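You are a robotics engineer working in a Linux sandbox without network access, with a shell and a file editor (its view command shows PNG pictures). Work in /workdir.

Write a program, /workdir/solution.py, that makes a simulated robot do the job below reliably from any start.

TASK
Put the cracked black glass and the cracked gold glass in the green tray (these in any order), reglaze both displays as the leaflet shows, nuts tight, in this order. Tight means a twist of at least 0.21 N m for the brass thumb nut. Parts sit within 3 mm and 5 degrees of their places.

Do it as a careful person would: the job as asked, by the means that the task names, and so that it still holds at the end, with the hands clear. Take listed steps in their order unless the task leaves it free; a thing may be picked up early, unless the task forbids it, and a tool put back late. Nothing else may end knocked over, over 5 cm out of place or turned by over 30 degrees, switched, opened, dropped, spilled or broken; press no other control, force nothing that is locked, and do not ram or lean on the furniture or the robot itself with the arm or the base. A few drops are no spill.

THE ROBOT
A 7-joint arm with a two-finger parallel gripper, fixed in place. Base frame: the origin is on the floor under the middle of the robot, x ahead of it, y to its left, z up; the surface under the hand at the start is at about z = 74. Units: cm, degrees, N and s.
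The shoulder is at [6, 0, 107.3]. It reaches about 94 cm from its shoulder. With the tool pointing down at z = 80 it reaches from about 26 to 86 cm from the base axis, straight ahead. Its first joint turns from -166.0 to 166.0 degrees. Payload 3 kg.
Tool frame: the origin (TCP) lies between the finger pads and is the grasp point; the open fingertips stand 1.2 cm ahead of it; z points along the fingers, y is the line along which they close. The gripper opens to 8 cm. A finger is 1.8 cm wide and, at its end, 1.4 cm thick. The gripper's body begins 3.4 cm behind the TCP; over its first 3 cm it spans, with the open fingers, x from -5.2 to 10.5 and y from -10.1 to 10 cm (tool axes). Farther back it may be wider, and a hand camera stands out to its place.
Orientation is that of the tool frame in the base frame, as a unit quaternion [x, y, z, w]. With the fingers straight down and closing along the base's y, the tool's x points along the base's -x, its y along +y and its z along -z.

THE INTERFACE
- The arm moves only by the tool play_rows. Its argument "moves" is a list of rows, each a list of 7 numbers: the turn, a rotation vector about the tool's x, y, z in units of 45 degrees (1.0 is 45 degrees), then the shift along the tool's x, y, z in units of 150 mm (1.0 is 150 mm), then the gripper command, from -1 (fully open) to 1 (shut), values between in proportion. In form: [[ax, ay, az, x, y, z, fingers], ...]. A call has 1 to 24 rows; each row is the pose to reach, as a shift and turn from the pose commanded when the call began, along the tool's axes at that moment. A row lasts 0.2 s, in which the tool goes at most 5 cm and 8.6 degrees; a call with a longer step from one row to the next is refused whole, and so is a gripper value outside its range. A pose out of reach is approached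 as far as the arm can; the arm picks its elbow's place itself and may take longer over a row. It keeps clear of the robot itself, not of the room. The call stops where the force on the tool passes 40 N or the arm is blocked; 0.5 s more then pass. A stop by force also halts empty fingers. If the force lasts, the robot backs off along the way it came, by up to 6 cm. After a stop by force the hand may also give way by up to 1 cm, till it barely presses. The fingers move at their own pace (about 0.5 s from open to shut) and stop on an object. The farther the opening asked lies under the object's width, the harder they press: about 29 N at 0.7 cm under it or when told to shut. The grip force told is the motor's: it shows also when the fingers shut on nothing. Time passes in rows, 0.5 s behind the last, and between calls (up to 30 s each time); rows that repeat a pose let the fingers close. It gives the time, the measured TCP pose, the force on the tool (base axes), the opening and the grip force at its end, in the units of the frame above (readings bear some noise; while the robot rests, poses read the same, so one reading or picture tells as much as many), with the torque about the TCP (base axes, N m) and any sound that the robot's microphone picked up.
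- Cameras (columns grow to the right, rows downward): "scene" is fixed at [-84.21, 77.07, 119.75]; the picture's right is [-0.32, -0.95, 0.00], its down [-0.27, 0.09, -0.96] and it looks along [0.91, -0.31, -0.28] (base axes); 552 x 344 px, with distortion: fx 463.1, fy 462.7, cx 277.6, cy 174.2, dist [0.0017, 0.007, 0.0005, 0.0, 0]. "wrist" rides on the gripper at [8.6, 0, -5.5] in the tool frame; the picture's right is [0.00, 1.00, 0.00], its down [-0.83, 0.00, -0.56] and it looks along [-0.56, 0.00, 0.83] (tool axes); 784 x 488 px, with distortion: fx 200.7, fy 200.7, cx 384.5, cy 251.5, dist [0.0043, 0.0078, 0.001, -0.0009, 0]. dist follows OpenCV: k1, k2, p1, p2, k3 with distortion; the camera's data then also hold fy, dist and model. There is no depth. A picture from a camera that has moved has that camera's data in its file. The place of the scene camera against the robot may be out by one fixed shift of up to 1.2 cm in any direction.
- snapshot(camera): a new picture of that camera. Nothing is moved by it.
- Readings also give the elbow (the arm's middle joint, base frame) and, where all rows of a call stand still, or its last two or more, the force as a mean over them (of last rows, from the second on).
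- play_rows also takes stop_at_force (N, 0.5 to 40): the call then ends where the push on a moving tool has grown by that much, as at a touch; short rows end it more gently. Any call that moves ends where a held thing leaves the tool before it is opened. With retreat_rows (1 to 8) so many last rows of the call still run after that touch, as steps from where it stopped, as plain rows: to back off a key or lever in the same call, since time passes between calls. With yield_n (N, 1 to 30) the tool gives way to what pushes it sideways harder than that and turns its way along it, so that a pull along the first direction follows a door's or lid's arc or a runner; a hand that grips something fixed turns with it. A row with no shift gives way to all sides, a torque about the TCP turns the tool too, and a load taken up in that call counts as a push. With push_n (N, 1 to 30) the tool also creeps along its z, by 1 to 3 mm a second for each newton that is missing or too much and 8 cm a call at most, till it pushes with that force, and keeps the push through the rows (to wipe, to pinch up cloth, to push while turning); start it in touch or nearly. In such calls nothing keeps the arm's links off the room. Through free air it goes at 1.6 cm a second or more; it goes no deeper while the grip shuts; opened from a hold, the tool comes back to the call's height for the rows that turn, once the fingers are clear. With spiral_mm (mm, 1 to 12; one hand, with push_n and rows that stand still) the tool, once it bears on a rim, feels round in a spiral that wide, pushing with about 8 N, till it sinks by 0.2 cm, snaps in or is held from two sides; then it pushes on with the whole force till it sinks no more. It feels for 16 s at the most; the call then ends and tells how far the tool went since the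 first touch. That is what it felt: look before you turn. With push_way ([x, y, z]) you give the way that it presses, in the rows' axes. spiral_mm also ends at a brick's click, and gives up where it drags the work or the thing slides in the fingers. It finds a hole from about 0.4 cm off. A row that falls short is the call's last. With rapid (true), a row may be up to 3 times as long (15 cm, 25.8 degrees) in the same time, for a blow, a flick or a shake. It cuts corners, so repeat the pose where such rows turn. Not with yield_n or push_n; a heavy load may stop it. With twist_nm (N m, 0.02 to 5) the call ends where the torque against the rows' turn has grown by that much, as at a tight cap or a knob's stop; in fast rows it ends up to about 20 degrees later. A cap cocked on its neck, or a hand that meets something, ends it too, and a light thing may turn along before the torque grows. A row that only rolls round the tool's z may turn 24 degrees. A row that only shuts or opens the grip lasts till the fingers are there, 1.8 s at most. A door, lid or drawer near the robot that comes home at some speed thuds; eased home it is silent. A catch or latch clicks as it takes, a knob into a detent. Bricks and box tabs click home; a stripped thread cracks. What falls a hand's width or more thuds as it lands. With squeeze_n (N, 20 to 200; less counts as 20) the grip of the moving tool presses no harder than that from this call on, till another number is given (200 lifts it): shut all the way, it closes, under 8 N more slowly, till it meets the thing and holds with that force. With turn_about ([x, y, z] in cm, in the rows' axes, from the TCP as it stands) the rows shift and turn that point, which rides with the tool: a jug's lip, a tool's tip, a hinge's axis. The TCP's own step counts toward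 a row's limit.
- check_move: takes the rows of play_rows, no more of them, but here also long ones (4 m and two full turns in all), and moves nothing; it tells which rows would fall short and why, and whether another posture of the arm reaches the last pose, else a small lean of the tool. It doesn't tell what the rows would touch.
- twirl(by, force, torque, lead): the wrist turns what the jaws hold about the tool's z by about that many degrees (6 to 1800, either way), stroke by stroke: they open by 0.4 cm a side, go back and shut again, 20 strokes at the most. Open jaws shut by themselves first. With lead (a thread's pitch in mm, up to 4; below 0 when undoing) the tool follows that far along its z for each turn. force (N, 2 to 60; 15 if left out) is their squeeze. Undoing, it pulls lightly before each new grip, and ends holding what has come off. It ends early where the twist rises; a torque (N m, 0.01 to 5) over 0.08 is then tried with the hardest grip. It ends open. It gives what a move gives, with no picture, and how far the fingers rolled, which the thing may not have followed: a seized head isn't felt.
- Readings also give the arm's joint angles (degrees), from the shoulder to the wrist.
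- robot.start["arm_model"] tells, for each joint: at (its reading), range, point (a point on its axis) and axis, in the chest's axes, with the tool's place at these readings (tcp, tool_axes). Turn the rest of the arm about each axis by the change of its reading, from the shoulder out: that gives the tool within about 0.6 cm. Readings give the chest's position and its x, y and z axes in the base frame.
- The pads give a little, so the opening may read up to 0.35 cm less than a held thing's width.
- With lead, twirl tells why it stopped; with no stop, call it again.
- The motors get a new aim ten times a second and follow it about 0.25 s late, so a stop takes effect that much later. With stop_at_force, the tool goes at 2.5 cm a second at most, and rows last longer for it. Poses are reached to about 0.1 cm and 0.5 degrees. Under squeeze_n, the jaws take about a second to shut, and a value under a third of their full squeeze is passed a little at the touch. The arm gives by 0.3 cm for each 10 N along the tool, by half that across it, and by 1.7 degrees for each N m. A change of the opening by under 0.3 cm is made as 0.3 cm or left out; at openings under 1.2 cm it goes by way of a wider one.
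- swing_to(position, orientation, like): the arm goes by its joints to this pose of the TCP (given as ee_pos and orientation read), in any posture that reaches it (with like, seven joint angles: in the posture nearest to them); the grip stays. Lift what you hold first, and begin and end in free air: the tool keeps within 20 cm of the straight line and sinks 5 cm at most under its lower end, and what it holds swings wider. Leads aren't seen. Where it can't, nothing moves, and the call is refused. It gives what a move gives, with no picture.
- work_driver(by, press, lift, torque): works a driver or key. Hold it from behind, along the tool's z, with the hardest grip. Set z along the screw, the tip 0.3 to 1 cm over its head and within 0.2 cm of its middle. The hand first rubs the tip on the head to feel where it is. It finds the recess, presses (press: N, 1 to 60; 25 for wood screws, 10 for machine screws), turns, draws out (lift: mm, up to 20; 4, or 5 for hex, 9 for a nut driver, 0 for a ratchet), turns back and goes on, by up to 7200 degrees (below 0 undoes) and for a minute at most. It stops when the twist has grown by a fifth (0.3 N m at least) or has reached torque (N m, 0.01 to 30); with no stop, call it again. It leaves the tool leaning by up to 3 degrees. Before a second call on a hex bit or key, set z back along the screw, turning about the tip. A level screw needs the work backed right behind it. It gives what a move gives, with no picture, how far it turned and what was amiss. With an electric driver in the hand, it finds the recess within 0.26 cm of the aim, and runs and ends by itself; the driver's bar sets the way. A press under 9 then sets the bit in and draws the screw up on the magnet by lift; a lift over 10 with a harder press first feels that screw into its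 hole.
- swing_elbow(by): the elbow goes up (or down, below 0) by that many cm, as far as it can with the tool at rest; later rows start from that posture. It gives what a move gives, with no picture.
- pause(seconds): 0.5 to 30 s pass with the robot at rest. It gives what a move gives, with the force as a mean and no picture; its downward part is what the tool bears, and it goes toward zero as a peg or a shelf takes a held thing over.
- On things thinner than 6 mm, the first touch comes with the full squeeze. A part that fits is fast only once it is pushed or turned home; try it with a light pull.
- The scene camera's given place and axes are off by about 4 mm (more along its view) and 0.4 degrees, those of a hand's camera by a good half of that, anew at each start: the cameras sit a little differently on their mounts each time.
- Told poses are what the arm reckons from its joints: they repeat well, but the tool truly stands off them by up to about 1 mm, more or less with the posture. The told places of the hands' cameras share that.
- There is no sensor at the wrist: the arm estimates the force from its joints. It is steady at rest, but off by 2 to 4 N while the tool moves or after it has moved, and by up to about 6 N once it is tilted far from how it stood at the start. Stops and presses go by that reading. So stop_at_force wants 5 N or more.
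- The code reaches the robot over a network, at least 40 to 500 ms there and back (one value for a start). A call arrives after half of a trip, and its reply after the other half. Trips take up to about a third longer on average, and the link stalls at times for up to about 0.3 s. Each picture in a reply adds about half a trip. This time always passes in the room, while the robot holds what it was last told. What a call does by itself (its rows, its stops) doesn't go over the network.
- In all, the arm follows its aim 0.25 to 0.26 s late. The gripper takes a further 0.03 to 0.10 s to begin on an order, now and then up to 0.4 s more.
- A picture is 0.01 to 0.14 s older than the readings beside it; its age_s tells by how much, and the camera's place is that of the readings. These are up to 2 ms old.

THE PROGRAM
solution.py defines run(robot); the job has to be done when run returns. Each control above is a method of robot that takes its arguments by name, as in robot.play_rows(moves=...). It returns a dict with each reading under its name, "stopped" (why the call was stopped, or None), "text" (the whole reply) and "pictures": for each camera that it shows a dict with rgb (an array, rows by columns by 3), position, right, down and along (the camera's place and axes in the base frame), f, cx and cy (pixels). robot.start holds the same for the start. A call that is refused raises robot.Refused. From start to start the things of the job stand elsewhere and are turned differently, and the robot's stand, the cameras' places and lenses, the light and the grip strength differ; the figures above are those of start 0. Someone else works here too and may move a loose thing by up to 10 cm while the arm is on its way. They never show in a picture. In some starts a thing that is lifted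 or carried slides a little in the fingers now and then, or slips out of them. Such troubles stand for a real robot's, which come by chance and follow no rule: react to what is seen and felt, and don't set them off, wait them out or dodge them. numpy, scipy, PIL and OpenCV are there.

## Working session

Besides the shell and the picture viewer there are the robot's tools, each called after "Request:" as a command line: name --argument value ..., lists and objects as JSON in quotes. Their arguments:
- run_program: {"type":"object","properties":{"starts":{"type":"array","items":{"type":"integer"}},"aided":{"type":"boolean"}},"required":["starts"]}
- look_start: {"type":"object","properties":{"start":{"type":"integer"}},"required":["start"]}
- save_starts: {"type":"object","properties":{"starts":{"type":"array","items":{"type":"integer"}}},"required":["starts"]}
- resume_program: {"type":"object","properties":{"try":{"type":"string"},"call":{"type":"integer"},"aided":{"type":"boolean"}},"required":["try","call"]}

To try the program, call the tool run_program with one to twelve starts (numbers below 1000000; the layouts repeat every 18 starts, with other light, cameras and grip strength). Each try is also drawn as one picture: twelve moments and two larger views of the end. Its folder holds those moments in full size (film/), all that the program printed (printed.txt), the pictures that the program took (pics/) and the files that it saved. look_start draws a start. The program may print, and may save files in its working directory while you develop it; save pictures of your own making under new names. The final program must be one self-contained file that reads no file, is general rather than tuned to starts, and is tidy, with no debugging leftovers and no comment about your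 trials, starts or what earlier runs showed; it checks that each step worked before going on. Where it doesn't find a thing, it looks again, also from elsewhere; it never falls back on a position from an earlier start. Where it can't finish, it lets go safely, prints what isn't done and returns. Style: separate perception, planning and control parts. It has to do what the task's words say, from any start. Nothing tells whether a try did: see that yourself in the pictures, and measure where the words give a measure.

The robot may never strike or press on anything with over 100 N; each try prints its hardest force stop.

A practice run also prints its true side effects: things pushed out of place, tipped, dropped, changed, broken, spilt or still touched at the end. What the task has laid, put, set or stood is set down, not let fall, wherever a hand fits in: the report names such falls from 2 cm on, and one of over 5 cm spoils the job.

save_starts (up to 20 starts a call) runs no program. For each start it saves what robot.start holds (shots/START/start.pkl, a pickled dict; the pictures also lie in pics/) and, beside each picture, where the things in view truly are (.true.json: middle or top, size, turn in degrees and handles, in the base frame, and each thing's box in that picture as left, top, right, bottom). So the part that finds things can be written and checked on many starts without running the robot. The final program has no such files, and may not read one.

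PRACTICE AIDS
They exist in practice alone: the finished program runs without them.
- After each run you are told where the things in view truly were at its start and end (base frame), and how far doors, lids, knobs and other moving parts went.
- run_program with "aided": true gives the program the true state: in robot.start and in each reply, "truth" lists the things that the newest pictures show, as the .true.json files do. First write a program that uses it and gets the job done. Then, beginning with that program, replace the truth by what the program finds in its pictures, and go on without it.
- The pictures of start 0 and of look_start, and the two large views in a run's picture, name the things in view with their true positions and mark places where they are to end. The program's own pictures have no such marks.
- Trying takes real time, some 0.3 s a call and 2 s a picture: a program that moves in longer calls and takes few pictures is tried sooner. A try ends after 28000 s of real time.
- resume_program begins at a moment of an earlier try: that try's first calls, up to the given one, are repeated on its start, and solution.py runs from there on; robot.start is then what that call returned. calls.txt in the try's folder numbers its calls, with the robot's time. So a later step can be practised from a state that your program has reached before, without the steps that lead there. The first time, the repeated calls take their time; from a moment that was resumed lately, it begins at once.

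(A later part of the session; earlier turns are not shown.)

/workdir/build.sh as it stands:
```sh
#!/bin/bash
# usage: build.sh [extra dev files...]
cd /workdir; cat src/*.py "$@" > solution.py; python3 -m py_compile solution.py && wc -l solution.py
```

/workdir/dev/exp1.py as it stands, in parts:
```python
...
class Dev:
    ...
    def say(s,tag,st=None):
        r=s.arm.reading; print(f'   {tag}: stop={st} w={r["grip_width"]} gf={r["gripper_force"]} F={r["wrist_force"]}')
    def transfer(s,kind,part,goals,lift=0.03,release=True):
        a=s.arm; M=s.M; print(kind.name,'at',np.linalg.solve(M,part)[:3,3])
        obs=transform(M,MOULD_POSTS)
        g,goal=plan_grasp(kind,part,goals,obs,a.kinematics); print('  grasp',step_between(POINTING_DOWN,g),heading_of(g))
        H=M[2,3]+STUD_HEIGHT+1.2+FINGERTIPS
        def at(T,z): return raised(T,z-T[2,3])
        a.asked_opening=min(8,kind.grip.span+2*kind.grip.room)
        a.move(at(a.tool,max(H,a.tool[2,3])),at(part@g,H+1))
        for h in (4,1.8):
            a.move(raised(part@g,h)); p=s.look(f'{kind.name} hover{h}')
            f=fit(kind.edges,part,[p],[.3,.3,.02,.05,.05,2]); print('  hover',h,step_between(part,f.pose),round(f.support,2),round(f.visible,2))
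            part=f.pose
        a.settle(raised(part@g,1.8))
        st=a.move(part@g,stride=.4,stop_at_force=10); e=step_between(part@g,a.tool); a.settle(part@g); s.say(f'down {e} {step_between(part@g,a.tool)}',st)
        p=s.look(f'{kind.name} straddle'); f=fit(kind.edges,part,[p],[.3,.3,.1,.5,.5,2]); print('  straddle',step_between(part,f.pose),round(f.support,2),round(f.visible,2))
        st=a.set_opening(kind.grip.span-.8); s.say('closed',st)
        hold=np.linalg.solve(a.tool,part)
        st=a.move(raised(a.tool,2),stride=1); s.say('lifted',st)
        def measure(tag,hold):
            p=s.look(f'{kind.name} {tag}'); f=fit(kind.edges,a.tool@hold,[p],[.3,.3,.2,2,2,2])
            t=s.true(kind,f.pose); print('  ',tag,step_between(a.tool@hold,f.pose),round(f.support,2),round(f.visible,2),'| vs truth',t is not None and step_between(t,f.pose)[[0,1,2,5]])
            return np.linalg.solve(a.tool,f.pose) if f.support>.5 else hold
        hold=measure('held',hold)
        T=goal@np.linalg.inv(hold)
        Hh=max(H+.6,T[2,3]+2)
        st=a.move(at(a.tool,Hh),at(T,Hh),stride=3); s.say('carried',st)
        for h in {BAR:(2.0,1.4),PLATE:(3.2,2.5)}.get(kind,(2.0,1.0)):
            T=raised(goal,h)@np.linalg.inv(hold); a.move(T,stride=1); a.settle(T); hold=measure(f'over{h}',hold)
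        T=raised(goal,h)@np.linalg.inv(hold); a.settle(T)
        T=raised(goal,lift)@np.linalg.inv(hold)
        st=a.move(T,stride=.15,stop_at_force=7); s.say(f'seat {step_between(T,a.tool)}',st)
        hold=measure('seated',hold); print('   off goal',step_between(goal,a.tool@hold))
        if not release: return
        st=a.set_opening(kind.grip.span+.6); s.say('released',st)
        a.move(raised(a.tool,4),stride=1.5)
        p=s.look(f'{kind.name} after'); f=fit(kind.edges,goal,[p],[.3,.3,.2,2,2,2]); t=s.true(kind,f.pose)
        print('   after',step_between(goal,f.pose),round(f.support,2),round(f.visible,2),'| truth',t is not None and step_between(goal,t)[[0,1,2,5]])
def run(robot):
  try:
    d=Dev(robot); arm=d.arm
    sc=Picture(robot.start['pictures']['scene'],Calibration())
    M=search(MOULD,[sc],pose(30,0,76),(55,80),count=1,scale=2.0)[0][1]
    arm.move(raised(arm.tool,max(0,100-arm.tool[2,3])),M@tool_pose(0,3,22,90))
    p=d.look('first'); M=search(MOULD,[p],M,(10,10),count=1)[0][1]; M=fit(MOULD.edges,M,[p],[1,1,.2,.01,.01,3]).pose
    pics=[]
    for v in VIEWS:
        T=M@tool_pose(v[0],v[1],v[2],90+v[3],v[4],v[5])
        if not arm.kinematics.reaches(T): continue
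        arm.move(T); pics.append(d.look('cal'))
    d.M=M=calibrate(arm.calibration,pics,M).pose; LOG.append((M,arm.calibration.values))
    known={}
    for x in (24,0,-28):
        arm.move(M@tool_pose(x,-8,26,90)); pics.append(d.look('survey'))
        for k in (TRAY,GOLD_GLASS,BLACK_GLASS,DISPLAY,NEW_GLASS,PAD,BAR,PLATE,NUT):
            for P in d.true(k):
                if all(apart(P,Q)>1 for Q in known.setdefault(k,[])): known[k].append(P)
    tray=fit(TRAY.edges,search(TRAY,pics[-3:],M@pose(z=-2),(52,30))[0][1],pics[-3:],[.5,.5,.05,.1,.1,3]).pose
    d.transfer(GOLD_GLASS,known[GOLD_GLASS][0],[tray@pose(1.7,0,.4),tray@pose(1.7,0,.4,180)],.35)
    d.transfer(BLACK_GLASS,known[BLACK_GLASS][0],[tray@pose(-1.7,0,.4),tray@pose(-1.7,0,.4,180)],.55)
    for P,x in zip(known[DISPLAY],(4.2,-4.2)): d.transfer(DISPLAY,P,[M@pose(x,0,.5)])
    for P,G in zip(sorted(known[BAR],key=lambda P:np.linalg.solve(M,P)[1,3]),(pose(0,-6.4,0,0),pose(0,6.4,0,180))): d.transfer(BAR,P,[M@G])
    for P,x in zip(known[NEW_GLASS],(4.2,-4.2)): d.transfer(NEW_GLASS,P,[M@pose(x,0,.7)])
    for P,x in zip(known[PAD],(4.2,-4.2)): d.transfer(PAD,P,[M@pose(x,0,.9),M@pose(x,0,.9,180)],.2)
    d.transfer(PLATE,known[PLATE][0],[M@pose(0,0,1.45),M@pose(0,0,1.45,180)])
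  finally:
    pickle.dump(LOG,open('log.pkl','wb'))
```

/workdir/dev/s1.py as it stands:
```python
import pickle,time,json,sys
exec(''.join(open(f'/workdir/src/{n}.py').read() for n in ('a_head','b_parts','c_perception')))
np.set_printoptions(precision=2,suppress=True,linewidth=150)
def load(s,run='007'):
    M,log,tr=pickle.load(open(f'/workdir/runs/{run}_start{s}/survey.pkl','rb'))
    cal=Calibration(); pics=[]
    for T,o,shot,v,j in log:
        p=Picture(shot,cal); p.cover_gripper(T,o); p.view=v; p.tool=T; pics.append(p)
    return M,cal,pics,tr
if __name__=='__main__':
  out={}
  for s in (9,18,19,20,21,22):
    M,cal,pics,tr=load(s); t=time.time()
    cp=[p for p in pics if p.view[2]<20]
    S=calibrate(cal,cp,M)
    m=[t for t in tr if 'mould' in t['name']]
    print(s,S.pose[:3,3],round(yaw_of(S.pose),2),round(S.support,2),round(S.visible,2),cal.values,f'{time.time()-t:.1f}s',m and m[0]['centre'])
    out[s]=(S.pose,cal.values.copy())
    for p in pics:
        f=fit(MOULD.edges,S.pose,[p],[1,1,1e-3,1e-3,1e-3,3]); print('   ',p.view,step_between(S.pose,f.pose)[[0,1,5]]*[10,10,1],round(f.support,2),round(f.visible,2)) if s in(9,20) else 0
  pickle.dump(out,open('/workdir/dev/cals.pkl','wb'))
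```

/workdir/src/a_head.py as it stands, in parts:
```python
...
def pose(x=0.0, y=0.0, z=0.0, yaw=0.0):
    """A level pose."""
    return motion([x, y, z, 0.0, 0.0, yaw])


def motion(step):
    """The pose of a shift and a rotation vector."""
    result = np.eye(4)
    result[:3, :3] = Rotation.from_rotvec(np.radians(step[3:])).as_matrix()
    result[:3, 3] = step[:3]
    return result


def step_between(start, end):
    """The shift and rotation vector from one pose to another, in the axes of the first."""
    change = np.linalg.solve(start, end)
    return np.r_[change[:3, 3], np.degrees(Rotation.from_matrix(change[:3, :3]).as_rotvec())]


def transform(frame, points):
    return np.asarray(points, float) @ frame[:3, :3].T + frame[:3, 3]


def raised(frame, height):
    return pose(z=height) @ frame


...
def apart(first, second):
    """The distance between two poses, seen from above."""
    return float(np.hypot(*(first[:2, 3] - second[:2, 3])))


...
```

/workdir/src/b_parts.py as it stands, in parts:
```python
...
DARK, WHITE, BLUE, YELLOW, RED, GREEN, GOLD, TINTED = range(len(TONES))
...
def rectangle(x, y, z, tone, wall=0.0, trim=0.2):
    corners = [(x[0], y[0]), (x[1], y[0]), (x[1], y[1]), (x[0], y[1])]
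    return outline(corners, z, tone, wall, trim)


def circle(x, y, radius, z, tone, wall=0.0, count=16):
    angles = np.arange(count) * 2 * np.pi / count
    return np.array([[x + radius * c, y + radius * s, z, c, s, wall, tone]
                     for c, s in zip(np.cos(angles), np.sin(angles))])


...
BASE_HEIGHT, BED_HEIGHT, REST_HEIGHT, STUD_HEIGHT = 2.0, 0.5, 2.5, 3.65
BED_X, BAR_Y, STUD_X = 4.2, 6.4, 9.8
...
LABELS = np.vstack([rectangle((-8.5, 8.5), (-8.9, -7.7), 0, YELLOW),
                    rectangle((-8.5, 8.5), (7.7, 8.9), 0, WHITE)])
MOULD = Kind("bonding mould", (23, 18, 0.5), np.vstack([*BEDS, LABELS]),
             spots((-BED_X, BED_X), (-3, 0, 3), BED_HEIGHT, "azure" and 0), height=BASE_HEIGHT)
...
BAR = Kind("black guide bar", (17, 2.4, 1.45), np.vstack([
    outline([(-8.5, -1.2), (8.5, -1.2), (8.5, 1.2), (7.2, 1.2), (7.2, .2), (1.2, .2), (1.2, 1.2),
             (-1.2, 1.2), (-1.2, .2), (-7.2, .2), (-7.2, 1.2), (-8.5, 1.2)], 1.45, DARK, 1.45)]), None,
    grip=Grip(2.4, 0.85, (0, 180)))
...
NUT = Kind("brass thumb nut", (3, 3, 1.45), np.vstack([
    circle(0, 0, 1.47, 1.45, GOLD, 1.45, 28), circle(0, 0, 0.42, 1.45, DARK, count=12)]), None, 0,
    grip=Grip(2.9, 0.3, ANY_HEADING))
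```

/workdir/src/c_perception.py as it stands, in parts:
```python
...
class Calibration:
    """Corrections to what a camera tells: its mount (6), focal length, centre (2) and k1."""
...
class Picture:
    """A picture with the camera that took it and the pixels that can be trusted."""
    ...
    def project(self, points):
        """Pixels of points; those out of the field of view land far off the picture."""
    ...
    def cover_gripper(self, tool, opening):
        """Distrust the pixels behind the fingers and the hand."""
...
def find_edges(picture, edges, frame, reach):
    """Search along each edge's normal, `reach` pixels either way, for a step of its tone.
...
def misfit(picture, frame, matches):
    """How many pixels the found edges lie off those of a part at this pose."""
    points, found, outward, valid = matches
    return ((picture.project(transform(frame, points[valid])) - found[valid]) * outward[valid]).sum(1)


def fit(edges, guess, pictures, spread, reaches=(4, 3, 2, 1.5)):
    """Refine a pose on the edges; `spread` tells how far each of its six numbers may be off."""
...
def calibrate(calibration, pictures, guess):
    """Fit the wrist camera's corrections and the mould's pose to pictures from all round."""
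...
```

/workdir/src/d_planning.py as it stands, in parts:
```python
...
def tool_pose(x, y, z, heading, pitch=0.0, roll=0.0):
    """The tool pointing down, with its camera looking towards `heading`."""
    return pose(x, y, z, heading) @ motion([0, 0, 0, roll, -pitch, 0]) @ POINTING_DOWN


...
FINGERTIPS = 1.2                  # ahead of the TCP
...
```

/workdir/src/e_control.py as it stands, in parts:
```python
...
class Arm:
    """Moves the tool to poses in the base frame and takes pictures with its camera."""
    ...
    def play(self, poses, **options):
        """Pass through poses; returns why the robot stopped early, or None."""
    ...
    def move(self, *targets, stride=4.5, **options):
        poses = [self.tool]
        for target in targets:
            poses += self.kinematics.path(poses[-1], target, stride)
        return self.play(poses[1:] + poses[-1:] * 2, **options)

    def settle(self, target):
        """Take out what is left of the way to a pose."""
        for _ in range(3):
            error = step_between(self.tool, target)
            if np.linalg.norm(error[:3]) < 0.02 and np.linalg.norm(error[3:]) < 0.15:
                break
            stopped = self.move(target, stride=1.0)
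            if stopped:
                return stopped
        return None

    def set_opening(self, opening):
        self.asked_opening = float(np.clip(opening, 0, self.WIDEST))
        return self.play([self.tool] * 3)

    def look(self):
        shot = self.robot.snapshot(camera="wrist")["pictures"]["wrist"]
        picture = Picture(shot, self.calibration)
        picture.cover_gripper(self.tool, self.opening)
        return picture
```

View /workdir/runs/009_start9/film.png

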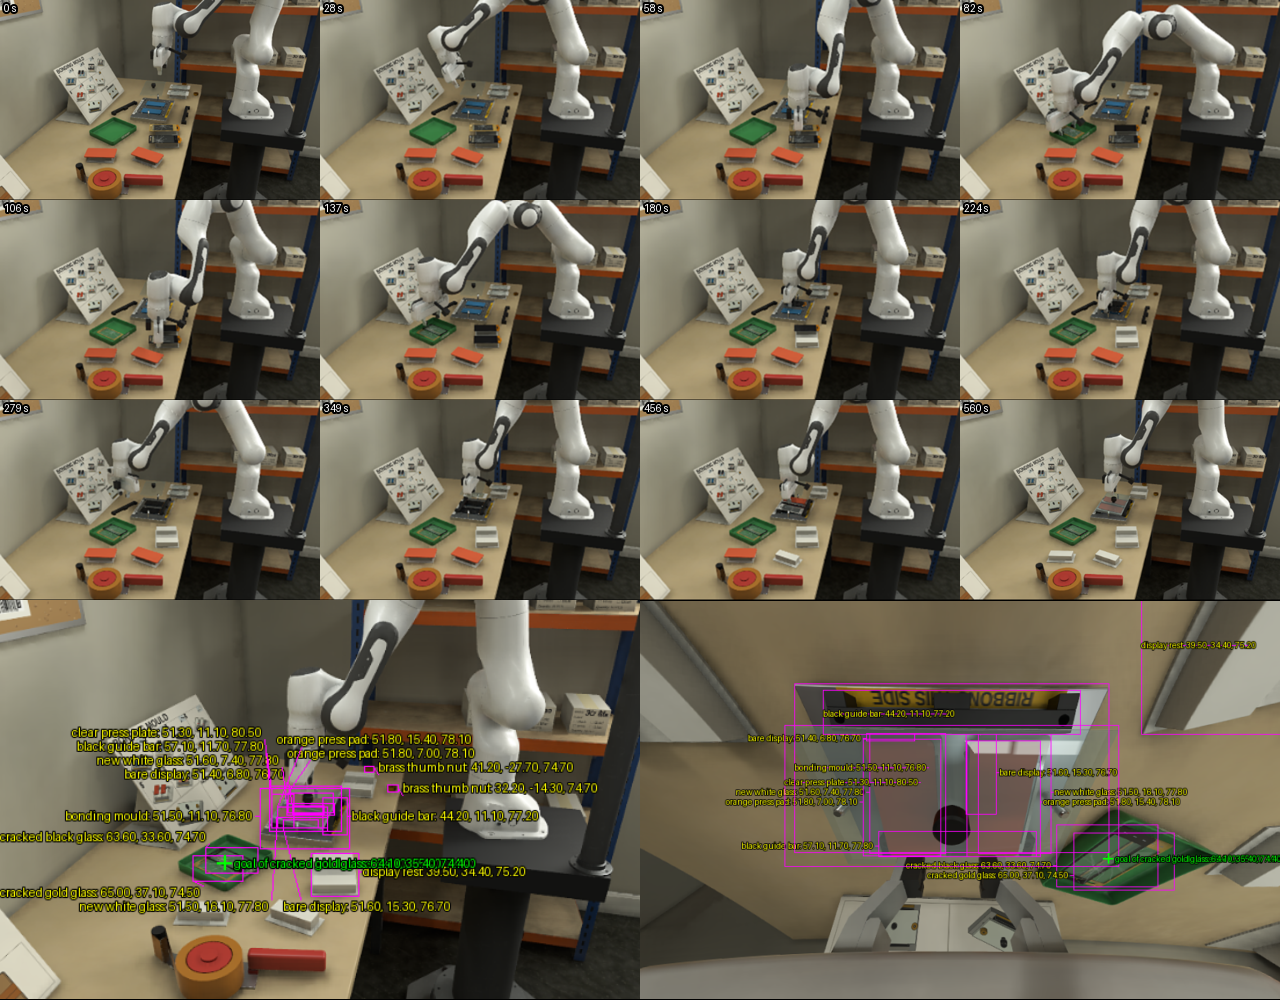

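```bash
cd /workdir && cat > dev/lg.py <<'EOF'
import pickle,glob,json,sys,time
from PIL import Image
exec(''.join(open(f).read() for f in sorted(glob.glob('/workdir/src/[a-d]_*.py'))))
np.set_printoptions(precision=2,suppress=True,linewidth=170)
def loadrun(run):
    d=glob.glob(f'/workdir/runs/{run}*')[0]
    L=pickle.load(open(d+'/log.pkl','rb')); cal=Calibration(); M=None
    fs=sorted((f for f in glob.glob(d+'/pics/*_wrist.png')),key=lambda f:int(f.split('/')[-1].split('_')[0]))
    E=[e for e in L if isinstance(e,dict)]; fs=fs[-len(E):]
    for e in L:
        if not isinstance(e,dict): M,cal.values=e[0],e[1].copy()
    for e,f in zip(E,fs): e['file']=f
    return M,cal,E
def pic(e,cal):
    p=Picture(dict(e['shot'],rgb=np.asarray(Image.open(e['file']).convert('RGB'))),cal); p.cover_gripper(e['tool'],e['opening']); return p
def draw(p,items,crop=None,k=2,gain=1,gamma=1):
    im=cv2.resize(np.clip(255*(p.rgb*gain/255)**gamma,0,255).astype(np.uint8),None,fx=k,fy=k,interpolation=cv2.INTER_CUBIC)
    for pts,col in items:
        for u,v in (p.project(pts)+.5)*k-.5:
            if abs(u)<9000 and abs(v)<9000: cv2.circle(im,(int(u*16),int(v*16)),14,col,-1,cv2.LINE_AA,4)
    if crop: im=im[crop[1]*k:crop[3]*k,crop[0]*k:crop[2]*k]
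    return im
def save(ims,name='/tmp/a.png',cols=2):
    h=max(i.shape[0] for i in ims);w=max(i.shape[1] for i in ims);rows=-(-len(ims)//cols);O=np.zeros((h*rows,w*min(cols,len(ims)),3),np.uint8)
    for n,i in enumerate(ims): O[(n//cols)*h:(n//cols)*h+i.shape[0],(n%cols)*w:(n%cols)*w+i.shape[1]]=i
    Image.fromarray(O).save(name)
def true(e,name,near=None):
    L=[pose(*t['centre'][:2],t['foot_top_z'][0],t['yaw']) for t in e['truth'] if t['name']==name]
    return L if near is None else min(L,key=lambda P:apart(P,near))
EOF
cat > /tmp/t.py <<'EOF'
exec(open('/workdir/dev/lg.py').read())
M,cal,E=loadrun('009')
ims=[]
for i,e in enumerate(E):
    if 'bar' in e['label'] and 'bare' not in e['label']: print(i,e['label'],e['file'][-14:])
B=[e for e in E if 'guide bar' in e['label']]
for e in (B[1],B[4],B[6],B[7]):
    p=pic(e,cal); P=true(e,BAR.name,e['tool']); f=fit(BAR.edges,P,[p],[.3,.3,.05,.1,.1,2])
    ims.append(draw(p,[(transform(f.pose,BAR.edges[:,:3]),(0,255,0))],(300,60,470,410),3,1,.6))
save(ims,cols=4)
EOF
python3 /tmp/t.py; head -c 1500 runs/009_start9/calls.txt
```

```text
45 black guide bar hover4 /200_wrist.png
46 black guide bar hover1.8 /202_wrist.png
47 black guide bar straddle /210_wrist.png
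48 black guide bar held /214_wrist.png
49 black guide bar over2.0 /220_wrist.png
50 black guide bar over1.4 /226_wrist.png
51 black guide bar seated /231_wrist.png
52 black guide bar after /234_wrist.png
53 black guide bar hover4 /238_wrist.png
54 black guide bar hover1.8 /240_wrist.png
55 black guide bar straddle /248_wrist.png
56 black guide bar held /252_wrist.png
57 black guide bar over2.0 /259_wrist.png
58 black guide bar over1.4 /265_wrist.png
59 black guide bar seated /270_wrist.png
60 black guide bar after /273_wrist.png
1 3.1 s play_rows
2 3.2 s snapshot
3 5.2 s play_rows
4 5.4 s snapshot
5 7.7 s play_rows
6 7.9 s snapshot
7 12.2 s play_rows
8 12.4 s snapshot
9 14.8 s play_rows
10 14.9 s snapshot
11 19.3 s play_rows
12 19.4 s snapshot
13 23.6 s play_rows
14 23.8 s snapshot
15 27.9 s play_rows
16 28.0 s snapshot
17 30.8 s play_rows
18 30.9 s snapshot
19 33.9 s play_rows
20 34.0 s snapshot
21 37.5 s play_rows
22 37.7 s snapshot
23 40.6 s play_rows
24 40.8 s snapshot
25 43.9 s play_rows
26 44.1 s snapshot
27 47.6 s play_rows
28 48.9 s play_rows
29 49.1 s snapshot
30 50.4 s play_rows
31 50.6 s snapshot
32 52.0 s play_rows
33 53.2 s play_rows
34 54.5 s play_rows
35 57.1 s play_rows
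36 58.4 s play_rows
37 59.7 s play_rows
38 60.9 s play_rows
39 61.1 s snapshot
40 62.6 s play_rows
41 64.1 s play_rows
42 64.3 s snapshot
43 67.8 s play_rows
44 70.7 s play_rows
45 72.0 s play_rows
46 73.2 s play_rows
47 74.5 s play_rows
48 74.7 s snapshot
49 76.2 s play_rows
50 77.5 s play_rows
51 78.8 s play_rows
52 80.0 s play_rows
53 80.2 s snapshot
54 81.6 s play_rows
55 82.9 s play_rows
56 84.2 s play_rows
57 86.8 s play_rows
58 87.0 s snapshot
59 88.5 s play_rows
60 90.8 s play_rows
61 90.9 s snapshot
62 94.2 s play_rows
63 95.4 s play_rows
64 95.6 s snapshot
65 97.0 s play_rows
66 97.1 s snapshot
67 98.5 s play_rows
68 99.8 s play_rows
69 101.0 s play_rows
70 103.7 s play_rows
71 104.9 s play_rows
72 106.2 s play_rows
73 107.5 s play_rows
74 107.6 s snapshot
75 109.2 s play_rows
76 110.6 s play_rows
77 110.8 s 
```

View /tmp/a.png

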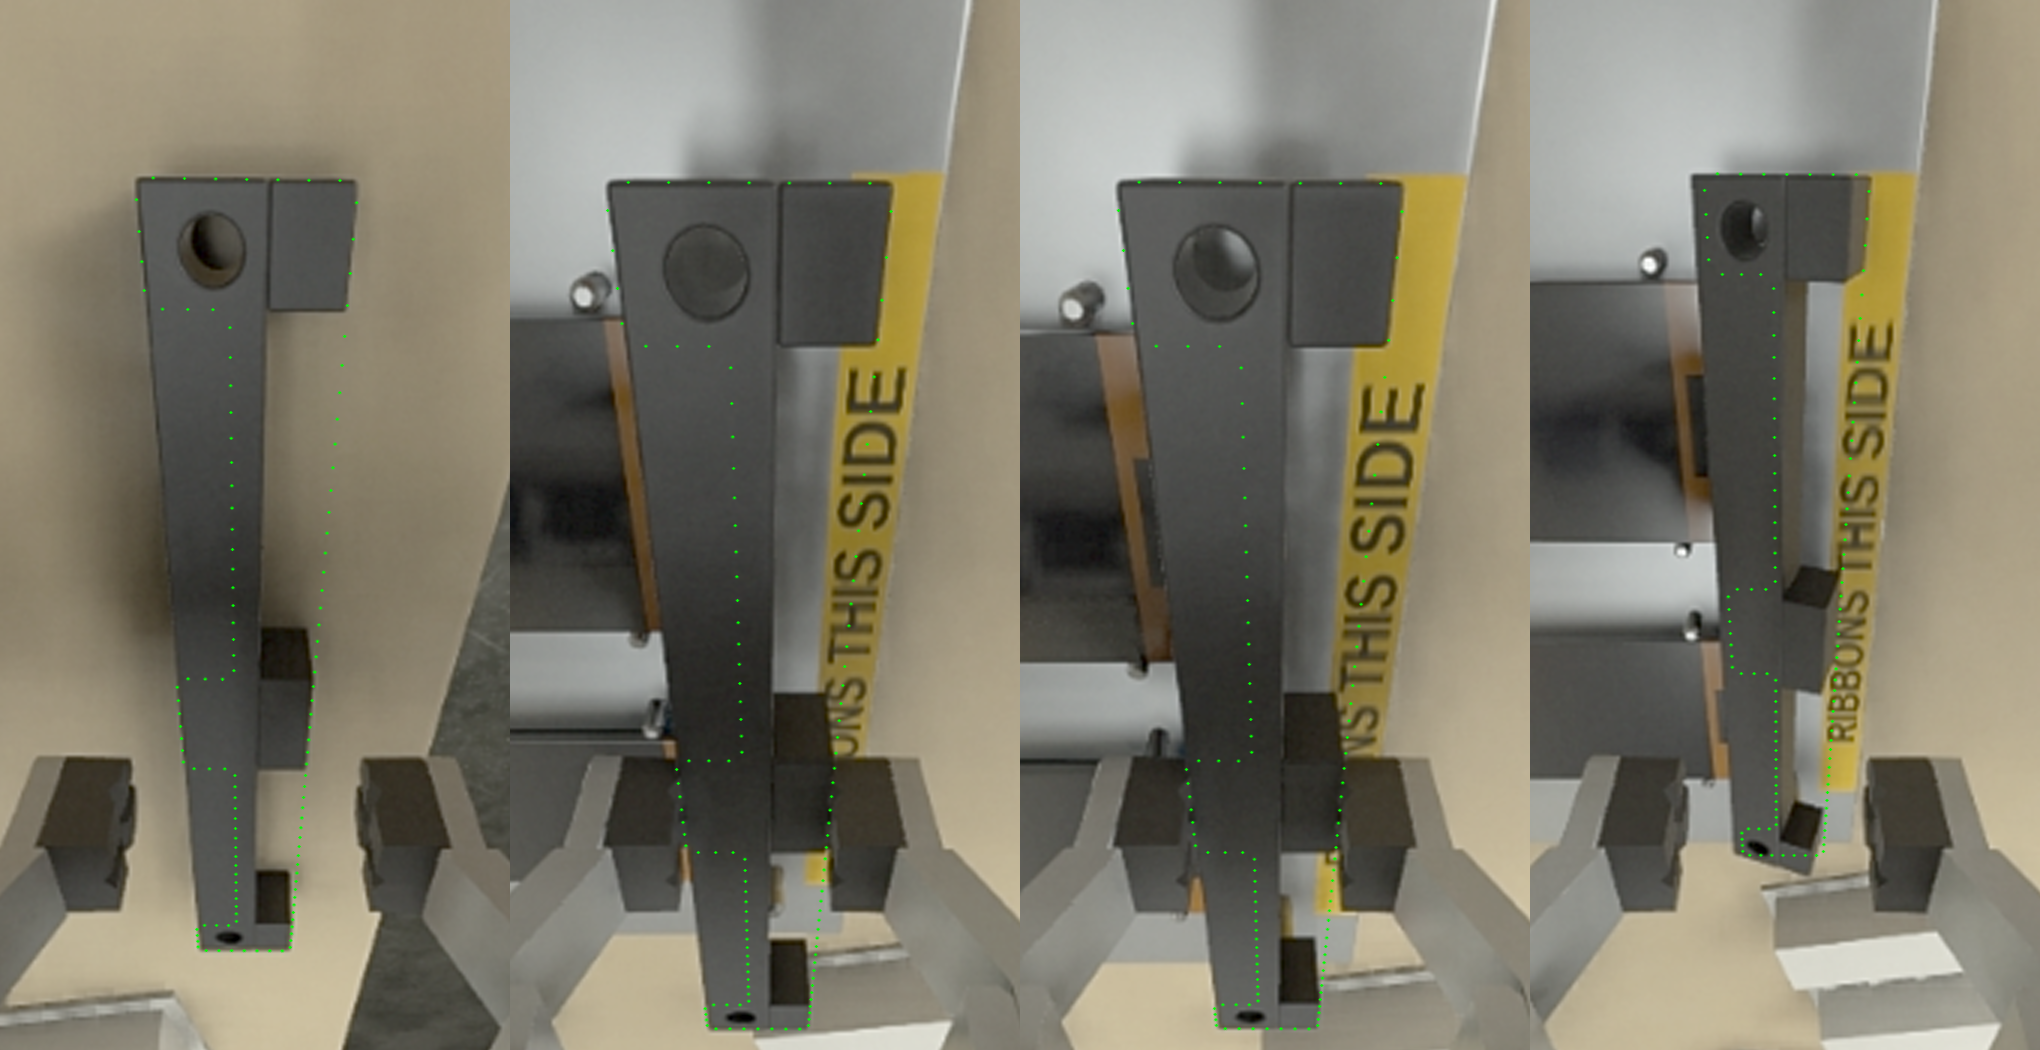

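```bash
cd /workdir && cat > dev/exp2.py <<'EOF'

np.set_printoptions(precision=2,suppress=True,linewidth=170)
import pickle
def run(robot):
    arm=Arm(robot); out=[]
    T0=tool_pose(52,11,84,0); arm.move(raised(arm.tool,2),T0)
    S=np.array([10,10,10,1,1,1])
    def rows(steps,**k):
        arm.reading=robot.play_rows(moves=[[*map(float,s[3:]/45),*map(float,s[:3]/15),-1.0] for s in steps],**k)
    cmd=np.zeros(6)
    def rep(tag): e=step_between(T0,arm.tool); out.append((tag,cmd.copy(),e,arm.reading['joint angles'])); 
    rep('arrive')
    for i in range(3): rows([np.zeros(6)]*3); rep('hold')
    for ax in (0,2,5):
        for sg in (1,-1,-1,1):
            for i in range(5):
                s=np.zeros(6); s[ax]=sg*(.03 if ax<3 else .15); cmd+=s; rows([s]*2); rep(f'ax{ax}')
    rng=np.random.default_rng(0)
    for mode in ('fast','slow'):
      for i in range(6):
        up=np.array([0,0,-1.,0,0,0]) if i<3 else np.r_[rng.normal(size=3),0,0,0]
        rows([up]*2)
        n=2 if mode=='fast' else 12
        rows([-up*k/n for k in range(1,n+1)]+[-up]*3); rep(mode)
    pickle.dump(out,open('out.pkl','wb'))
EOF
./build.sh dev/exp2.py
```

```text
604 solution.py
```

Request:
run_program --starts '[9]' --aided true

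```text
start 9: the program ran to its end; ended at 115 s after 88 calls; force stops 0; side effects: none; picture: runs/010_start9/film.png
truly, at the start (base frame, cm): cracked black glass middle [40.0, 39.3, 76.8], turned -76.0 degrees; scrap top [64.1, 35.3, 74.4], turned -112.0 degrees; cracked gold glass middle [42.1, 30.3, 76.8], turned -76.0 degrees; bare display middle [38.4, 38.9, 76.6], turned -76.0 degrees; new white glass middle [42.2, -9.6, 76.6], turned -88.0 degrees; orange press pad middle [43.7, 50.8, 76.7], turned -105.0 degrees; black guide bar middle [67.2, 11.9, 74.7], turned -116.0 degrees; bare display middle [40.6, 30.0, 76.6], turned -76.0 degrees; new white glass middle [42.6, -18.8, 76.6], turned -88.0 degrees; orange press pad middle [61.6, 53.7, 76.7], turned -79.0 degrees; black guide bar middle [34.3, 12.1, 74.7], turned -88.0 degrees; clear press plate middle [59.2, -18.1, 75.7], turned 96.0 degrees; brass thumb nut middle [41.2, -27.7, 74.7], turned 131.0 degrees; brass thumb nut middle [32.2, -14.3, 74.7], turned 80.0 degrees; bonding mould middle [51.5, 11.1, 76.8], turned -90.0 degrees; display rest middle [39.5, 34.4, 75.2], turned -76.0 degrees
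truly, at the end (base frame, cm): cracked black glass middle [40.0, 39.3, 76.8], turned -76.0 degrees; scrap top [64.1, 35.3, 74.4], turned -112.0 degrees; cracked gold glass middle [42.1, 30.3, 76.8], turned -76.0 degrees; bare display middle [38.4, 38.9, 76.6], turned -76.0 degrees; new white glass middle [42.2, -9.6, 76.6], turned -88.0 degrees; orange press pad middle [43.7, 50.8, 76.7], turned -105.0 degrees; black guide bar middle [67.2, 11.9, 74.7], turned -116.0 degrees; bare display middle [40.6, 30.0, 76.6], turned -76.0 degrees; new white glass middle [42.6, -18.8, 76.6], turned -88.0 degrees; orange press pad middle [61.6, 53.7, 76.7], turned -79.0 degrees; black guide bar middle [34.3, 12.1, 74.7], turned -88.0 degrees; clear press plate middle [59.2, -18.1, 75.7], turned 96.0 degrees; brass thumb nut middle [41.2, -27.7, 74.7], turned 131.0 degrees; brass thumb nut middle [32.2, -14.3, 74.7], turned 80.0 degrees; bonding mould middle [51.5, 11.1, 76.8], turned -90.0 degrees; display rest middle [39.5, 34.4, 75.2], turned -76.0 degrees
```

```bash
cd /workdir && python3 -c "
import pickle,numpy as np,glob
np.set_printoptions(precision=2,suppress=True,linewidth=170)
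S=np.array([10,10,10,1,1,1])
for t,c,e,j in pickle.load(open(sorted(glob.glob('runs/*/out.pkl'))[-1],'rb')): print(t,round(float((c*S).sum()),2),((e-c)*S).round(1)+0)
"
```

```text
arrive 0.0 [0.  0.6 0.  0.  0.  0. ]
hold 0.0 [ 0.   0.6 -0.1  0.   0.   0. ]
hold 0.0 [ 0.   0.6 -0.1  0.   0.   0. ]
hold 0.0 [ 0.   0.6 -0.1  0.   0.   0. ]
ax0 0.3 [-0.3  0.6 -0.1  0.   0.   0. ]
ax0 0.6 [-0.6  0.6 -0.1  0.   0.   0. ]
ax0 0.9 [-0.1  0.1  0.   0.   0.   0. ]
ax0 1.2 [-0.4  0.1  0.   0.   0.   0. ]
ax0 1.5 [-0.7  0.1  0.   0.   0.   0. ]
ax0 1.2 [-0.4  0.1  0.   0.   0.   0. ]
ax0 0.9 [-0.1  0.1  0.   0.   0.   0. ]
ax0 0.6 [0.2 0.1 0.  0.  0.  0. ]
ax0 0.3 [-0.4  0.4 -0.2  0.   0.   0. ]
ax0 0.0 [-0.1  0.5 -0.2  0.   0.   0. ]
ax0 -0.3 [ 0.2  0.4 -0.2  0.   0.   0. ]
ax0 -0.6 [-0.2  0.4 -0.3  0.   0.   0. ]
ax0 -0.9 [ 0.   0.4 -0.4  0.  -0.1  0. ]
ax0 -1.2 [ 0.4  0.4 -0.3  0.   0.   0. ]
ax0 -1.5 [-0.5  0.5 -0.1  0.   0.   0. ]
ax0 -1.2 [-0.8  0.5 -0.2  0.   0.   0. ]
ax0 -0.9 [ 0.1  0.2 -0.3  0.   0.   0. ]
ax0 -0.6 [-0.3  0.3 -0.2  0.   0.   0. ]
ax0 -0.3 [-0.6  0.3 -0.3  0.   0.   0. ]
ax0 0.0 [-0.9  0.3 -0.3  0.   0.   0. ]
ax2 0.3 [-0.4  0.1 -0.1  0.   0.   0. ]
ax2 0.6 [-0.4  0.1 -0.4  0.   0.   0. ]
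ax2 0.9 [-0.3  0.1  0.3  0.   0.   0. ]
ax2 1.2 [-0.3  0.1  0.   0.   0.   0. ]
ax2 1.5 [-0.3  0.1 -0.3  0.   0.   0. ]
ax2 1.2 [-0.3  0.1  0.   0.   0.   0. ]
ax2 0.9 [-0.3  0.1  0.3  0.   0.   0. ]
ax2 0.6 [-0.3  0.1  0.6  0.   0.   0. ]
ax2 0.3 [-0.3  0.2  0.1  0.   0.   0. ]
ax2 0.0 [-0.3  0.2  0.4  0.   0.   0. ]
ax2 -0.3 [-0.3  0.2  0.7  0.   0.   0. ]
ax2 -0.6 [-0.3  0.3 -0.2  0.  -0.1  0. ]
ax2 -0.9 [-0.3  0.3  0.2  0.   0.   0. ]
ax2 -1.2 [-0.3  0.3  0.5  0.   0.   0. ]
ax2 -1.5 [-0.3  0.3  0.7  0.   0.   0. ]
ax2 -1.2 [-0.3  0.3  0.5  0.   0.   0. ]
ax2 -0.9 [-0.3  0.3  0.2  0.   0.   0. ]
ax2 -0.6 [-0.3  0.3 -0.1  0.   0.   0. ]
ax2 -0.3 [-0.3  0.3  0.   0.  -0.1  0. ]
ax2 0.0 [-0.3  0.3 -0.3  0.   0.   0. ]
ax5 0.15 [-0.3  0.3 -0.3  0.   0.  -0.2]
ax5 0.3 [-0.3  0.3 -0.3  0.   0.  -0.3]
ax5 0.45 [-0.3  0.3 -0.3  0.   0.   0. ]
ax5 0.6 [-0.3  0.3 -0.3  0.   0.  -0.1]
ax5 0.75 [-0.3  0.3 -0.3  0.   0.  -0.3]
ax5 0.6 [-0.3  0.3 -0.3  0.   0.  -0.1]
ax5 0.45 [-0.3  0.3 -0.3  0.   0.   0. ]
ax5 0.3 [-0.3  0.3 -0.3  0.   0.   0.2]
ax5 0.15 [-0.3  0.3 -0.3  0.  -0.1 -0.1]
ax5 -0.0 [-0.3  0.3 -0.3  0.  -0.1  0. ]
ax5 -0.15 [-0.3  0.3 -0.3  0.   0.   0.2]
ax5 -0.3 [-0.3  0.3 -0.3  0.  -0.1  0.3]
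ax5 -0.45 [-0.3  0.3 -0.3  0.   0.   0. ]
ax5 -0.6 [-0.3  0.3 -0.3  0.  -0.1  0.1]
ax5 -0.75 [-0.3  0.3 -0.3  0.  -0.1  0.3]
ax5 -0.6 [-0.3  0.3 -0.3  0.  -0.1  0.1]
ax5 -0.45 [-0.3  0.3 -0.3  0.  -0.1  0. ]
ax5 -0.3 [-0.3  0.3 -0.3  0.  -0.1 -0.2]
ax5 -0.15 [-0.3  0.3 -0.3  0.  -0.1  0.2]
ax5 -0.0 [-0.3  0.3 -0.3  0.  -0.1  0. ]
fast -0.0 [-0.5  0.2  0.1  0.  -0.1  0. ]
fast -0.0 [-0.4  0.2  0.2  0.  -0.1  0. ]
fast -0.0 [-0.5  0.3  0.   0.  -0.1  0. ]
fast -0.0 [-0.4  0.  -0.1  0.  -0.1  0. ]
fast -0.0 [-0.5  0.  -0.1  0.   0.   0. ]
fast -0.0 [-0.2  0.1 -0.2  0.  -0.1  0. ]
slow -0.0 [-0.4 -0.2 -0.2  0.  -0.1  0. ]
slow -0.0 [-0.5 -0.2  0.   0.  -0.1  0. ]
slow -0.0 [-0.8 -0.2 -0.1  0.  -0.1  0. ]
slow -0.0 [-0.2 -0.1  0.4  0.  -0.1  0. ]
slow -0.0 [-0.4 -0.2 -0.2  0.  -0.1  0. ]
slow -0.0 [-0.8  0.1  0.6  0.  -0.1  0. ]
```

```bash
cd /workdir
cat > /tmp/t.py <<'EOF'
exec(open('/workdir/dev/s1.py').read().split("if __name__")[0])
for h in (.45,.5,.55,.6,.65):
    MOULD.edges=np.vstack([rectangle((x - 2.2, x + 2.2), (-5, 5), h, BLUE, h, 0.3) for x in (-BED_X, BED_X)]+[LABELS])
    o=[]
    for s in (9,18,19,20,21,22):
        M,cal,pics,tr=load(s); cp=[p for p in pics if p.view[2]<20]; S=calibrate(cal,cp,M)
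        e=np.concatenate([misfit(p,S.pose,find_edges(p,MOULD.edges,S.pose,1.5)) for p in cp])
        o.append(f'{np.mean(np.minimum(abs(e),1)):.3f}/{S.pose[2,3]:.2f}')
    print(h,o)
EOF
python3 /tmp/t.py
python3 - <<'EOF'
p=open('/workdir/src/e_control.py').read()
a=p.index('    def settle(');b=p.index('    def set_opening')
p=p[:a]+'''    def settle(self, target):
        """Take out what is left of the way to a pose, in hops too long for the motors to ignore."""
        for _ in range(3):
            error = step_between(self.tool, target)
            if np.linalg.norm(error[:3]) < 0.022 and np.linalg.norm(error[3:]) < 0.14:
                break
            stopped = self.play([raised(target, 0.3)] * 2 + [target] * 3)
            if stopped:
                return stopped
        return None

    def lower(self, target, force=7.0):
        """Go slowly to a pose just below; a touch ends the move."""
        start = self.tool
        step = step_between(start, target)
        count = max(1, int(np.linalg.norm(step[:3]) / 0.24))
        return self.play([start @ motion(step * k / count) for k in range(1, count + 1)] + [target] * 2,
                         stop_at_force=force)

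'''+p[b:]
open('/workdir/src/e_control.py','w').write(p)
p=open('/workdir/dev/exp1.py').read()
p=p.replace("t['foot_top_z'][0],t['yaw'])","t['foot_top_z'][0],t['yaw']+180*(kind is BAR))")
p=p.replace("st=a.move(part@g,stride=.4,stop_at_force=10); e=step_between(part@g,a.tool); a.settle(part@g); s.say(f'down {e} {step_between(part@g,a.tool)}',st)","st=a.lower(part@g,10); s.say(f'down {step_between(part@g,a.tool)}',st)")
p=p.replace("st=a.move(T,stride=.15,stop_at_force=7)","st=a.lower(T)")
p=p.replace("M@pose(x,0,.5)","M@pose(x,0,.58)").replace("M@pose(x,0,.7)","M@pose(x,0,.78)").replace("0,.9","0,.98").replace("BAR:(2.0,1.4)","BAR:(2.2,1.5)").replace("stop={st}","stop={st and st[:60]}")
p=p.replace("  finally:","""    d.transfer(NUT,known[NUT][0],[M@pose(9.8,0,3.65,y) for y in (0,90,180,270)],.15,False)
  finally:""")
p=p.replace("H=M[2,3]+STUD_HEIGHT+1.2+FINGERTIPS","H=M[2,3]+STUD_HEIGHT+1.2+FINGERTIPS+max(0,kind.grip.tips)")
open('/workdir/dev/exp1.py','w').write(p)
EOF
./build.sh dev/exp1.py
```

```text
0.45 ['0.244/76.01', '0.326/75.97', '0.300/76.01', '0.303/75.89', '0.394/75.99', '0.297/75.92']
0.5 ['0.225/75.99', '0.323/75.95', '0.297/76.00', '0.299/75.88', '0.403/75.97', '0.292/75.91']
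0.55 ['0.240/75.98', '0.341/75.94', '0.319/75.98', '0.325/75.86', '0.429/75.95', '0.316/75.89']
0.6 ['0.289/75.97', '0.378/75.93', '0.364/75.97', '0.371/75.86', '0.467/75.94', '0.361/75.88']
0.65 ['0.344/75.97', '0.425/75.92', '0.419/75.96', '0.425/75.86', '0.510/75.93', '0.415/75.87']
672 solution.py
```

Request:
run_program --starts '[9]' --aided true

```text
start 9: the program ran to its end; ended at 611 s after 409 calls; force stops 0; side effects: gp nut0 is still touched; picture: runs/011_start9/film.png
truly, at the start (base frame, cm): cracked black glass middle [40.0, 39.3, 76.8], turned -76.0 degrees; scrap top [64.1, 35.3, 74.4], turned -112.0 degrees; cracked gold glass middle [42.1, 30.3, 76.8], turned -76.0 degrees; bare display middle [38.4, 38.9, 76.6], turned -76.0 degrees; new white glass middle [42.2, -9.6, 76.6], turned -88.0 degrees; orange press pad middle [43.7, 50.8, 76.7], turned -105.0 degrees; black guide bar middle [67.2, 11.9, 74.7], turned -116.0 degrees; bare display middle [40.6, 30.0, 76.6], turned -76.0 degrees; new white glass middle [42.6, -18.8, 76.6], turned -88.0 degrees; orange press pad middle [61.6, 53.7, 76.7], turned -79.0 degrees; black guide bar middle [34.3, 12.1, 74.7], turned -88.0 degrees; clear press plate middle [59.2, -18.1, 75.7], turned 96.0 degrees; brass thumb nut middle [41.2, -27.7, 74.7], turned 131.0 degrees; brass thumb nut middle [32.2, -14.3, 74.7], turned 80.0 degrees; bonding mould middle [51.5, 11.1, 76.8], turned -90.0 degrees; display rest middle [39.5, 34.4, 75.2], turned -76.0 degrees
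truly, at the end (base frame, cm): cracked black glass middle [63.5, 33.7, 74.7], turned -112.0 degrees; scrap top [64.1, 35.2, 74.4], turned -113.0 degrees; cracked gold glass middle [64.9, 37.0, 74.5], turned -113.0 degrees; bare display middle [51.5, 6.9, 76.7], turned -90.0 degrees; new white glass middle [51.5, 6.9, 77.3], turned -91.0 degrees; orange press pad middle [51.5, 6.9, 77.6], turned -91.0 degrees; black guide bar middle [58.0, 11.1, 76.7], turned -90.0 degrees; bare display middle [51.5, 15.2, 76.7], turned -90.0 degrees; new white glass middle [51.5, 15.2, 76.9], turned -90.0 degrees; orange press pad middle [51.4, 15.3, 77.2], turned 90.0 degrees; black guide bar middle [45.1, 11.1, 76.7], turned 90.0 degrees; clear press plate middle [51.6, 11.2, 79.5], turned 90.0 degrees; brass thumb nut middle [51.5, 1.3, 80.6], turned 180.0 degrees; brass thumb nut middle [32.2, -14.3, 74.7], turned 80.0 degrees; bonding mould middle [51.5, 11.1, 76.8], turned -90.0 degrees; new glass rest middle [42.4, -14.2, 75.2], turned -88.0 degrees
.04  0.08  0.21 -0.19  0.19  0.07]
   released: stop=None w=6.19 gf=0.1 F=[-0.3, -0.6, 1.9]
   after [ 0.03  0.08 -0.01 -0.32 -0.1   0.15] 1.0 1.0 | truth [-0.01  0.14  0.01 -0.04]
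clear press plate at [29.22  7.63 -2.01]
  grasp [-0.   0.  -2.7  0.   0.  60. ] -59.999999999999986
  hover 4 [ 0.02 -0.04 -0.04  0.01 -0.02  0.57] 0.73 0.87
  hover 1.8 [-0.01 -0.01 -0.01 -0.   -0.01 -0.16] 0.8 0.85
   down [-0.07 -0.02  0.01  0.29 -0.03 -0.06]: stop=None w=4.1 gf=0.0 F=[-1.0, 0.0, 3.0]
  straddle [ 0.01 -0.03  0.02  0.1   0.05 -0.03] 0.73 0.84
   closed: stop=None w=2.77 gf=32.7 F=[-2.2, -0.1, 5.6]
   lifted: stop=None w=2.77 gf=32.1 F=[-1.7, -0.7, -1.1]
   held [-0.11 -0.06  0.01  0.03 -0.3   0.15] 0.74 0.77 | vs truth [-0.09 -0.08 -0.05  0.56]
   carried: stop=None w=2.77 gf=32.3 F=[-0.6, -1.7, -1.4]
   over3.2 [ 0.04  0.02  0.01  0.17  0.21 -0.14] 0.77 0.76 | vs truth [-0.03 -0.06 -0.03 -0.26]
   over2.5 [-0.03 -0.03 -0.04 -0.07  0.14 -0.03] 0.76 0.77 | vs truth [-0.05 -0.17 -0.02 -0.06]
   seat [-0.05 -0.03 -0.57 -0.65 -0.38 -0.25]: stop=stopped in row 10: the force on the tool changed by as much  w=2.77 gf=32.1 F=[-1.2, -0.8, 0.6]
   seated [ 0.03  0.01  0.03 -0.15 -0.29  0.21] 0.78 0.77 | vs truth [ 0.07 -0.09  0.19 -0.49]
   off goal [ 0.06 -0.04  0.62 -0.16 -1.04  0.47]
   released: stop=None w=3.27 gf=0.0 F=[-0.8, 0.0, 2.3]
   after [ 0.07 -0.06  0.28  2.77 -0.09  0.07] 0.83 0.87 | truth [ 0.09 -0.05  0.04 -0.04]
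brass thumb nut at [ 38.81 -10.37  -2.01]
  grasp [ -0.    0.   -1.5   0.    0.  150. ] -149.99999999999997
  hover 4 [-0.05 -0.04 -0.   -0.   -0.   -0.  ] 0.75 1.0
  hover 1.8 [-0.   -0.01 -0.   -0.   -0.   -0.  ] 0.75 1.0
   down [ 0.    0.02 -0.01  0.23 -0.04 -0.11]: stop=None w=4.29 gf=0.0 F=[-0.8, -0.7, 3.3]
  straddle [-0.03 -0.03  0.01 -0.03  0.04 -0.  ] 0.72 1.0
   closed: stop=None w=2.93 gf=30.4 F=[-1.3, -1.0, 2.7]
   lifted: stop=None w=2.93 gf=30.5 F=[-1.9, 0.2, 0.3]
   held [0.02 0.   0.   0.17 0.03 0.  ] 0.69 0.72 | vs truth [ 0.01 -0.05 -0.02  0.  ]
   carried: stop=None w=2.93 gf=30.3 F=[-1.8, -2.1, 0.1]
   over2.0 [-0.05  0.01 -0.   -0.15  0.24  0.  ] 0.69 0.72 | vs truth [-0.11 -0.04  0.07  0.91]
   over1.0 [-0.02 -0.02 -0.06 -0.07  0.07 -0.  ] 0.72 0.72 | vs truth [-0.14 -0.1  -0.06  0.91]
   seat [-0.01 -0.02  0.02 -0.   -0.1  -0.23]: stop=None w=2.93 gf=30.3 F=[-1.5, -1.5, 2.0]
   seated [ 0.02 -0.    0.04  0.22 -0.22  0.  ] 0.69 0.72 | vs truth [-0.06 -0.01  0.03  0.27]
   off goal [-0.01  0.01  0.17  0.17 -0.14  0.22]
```

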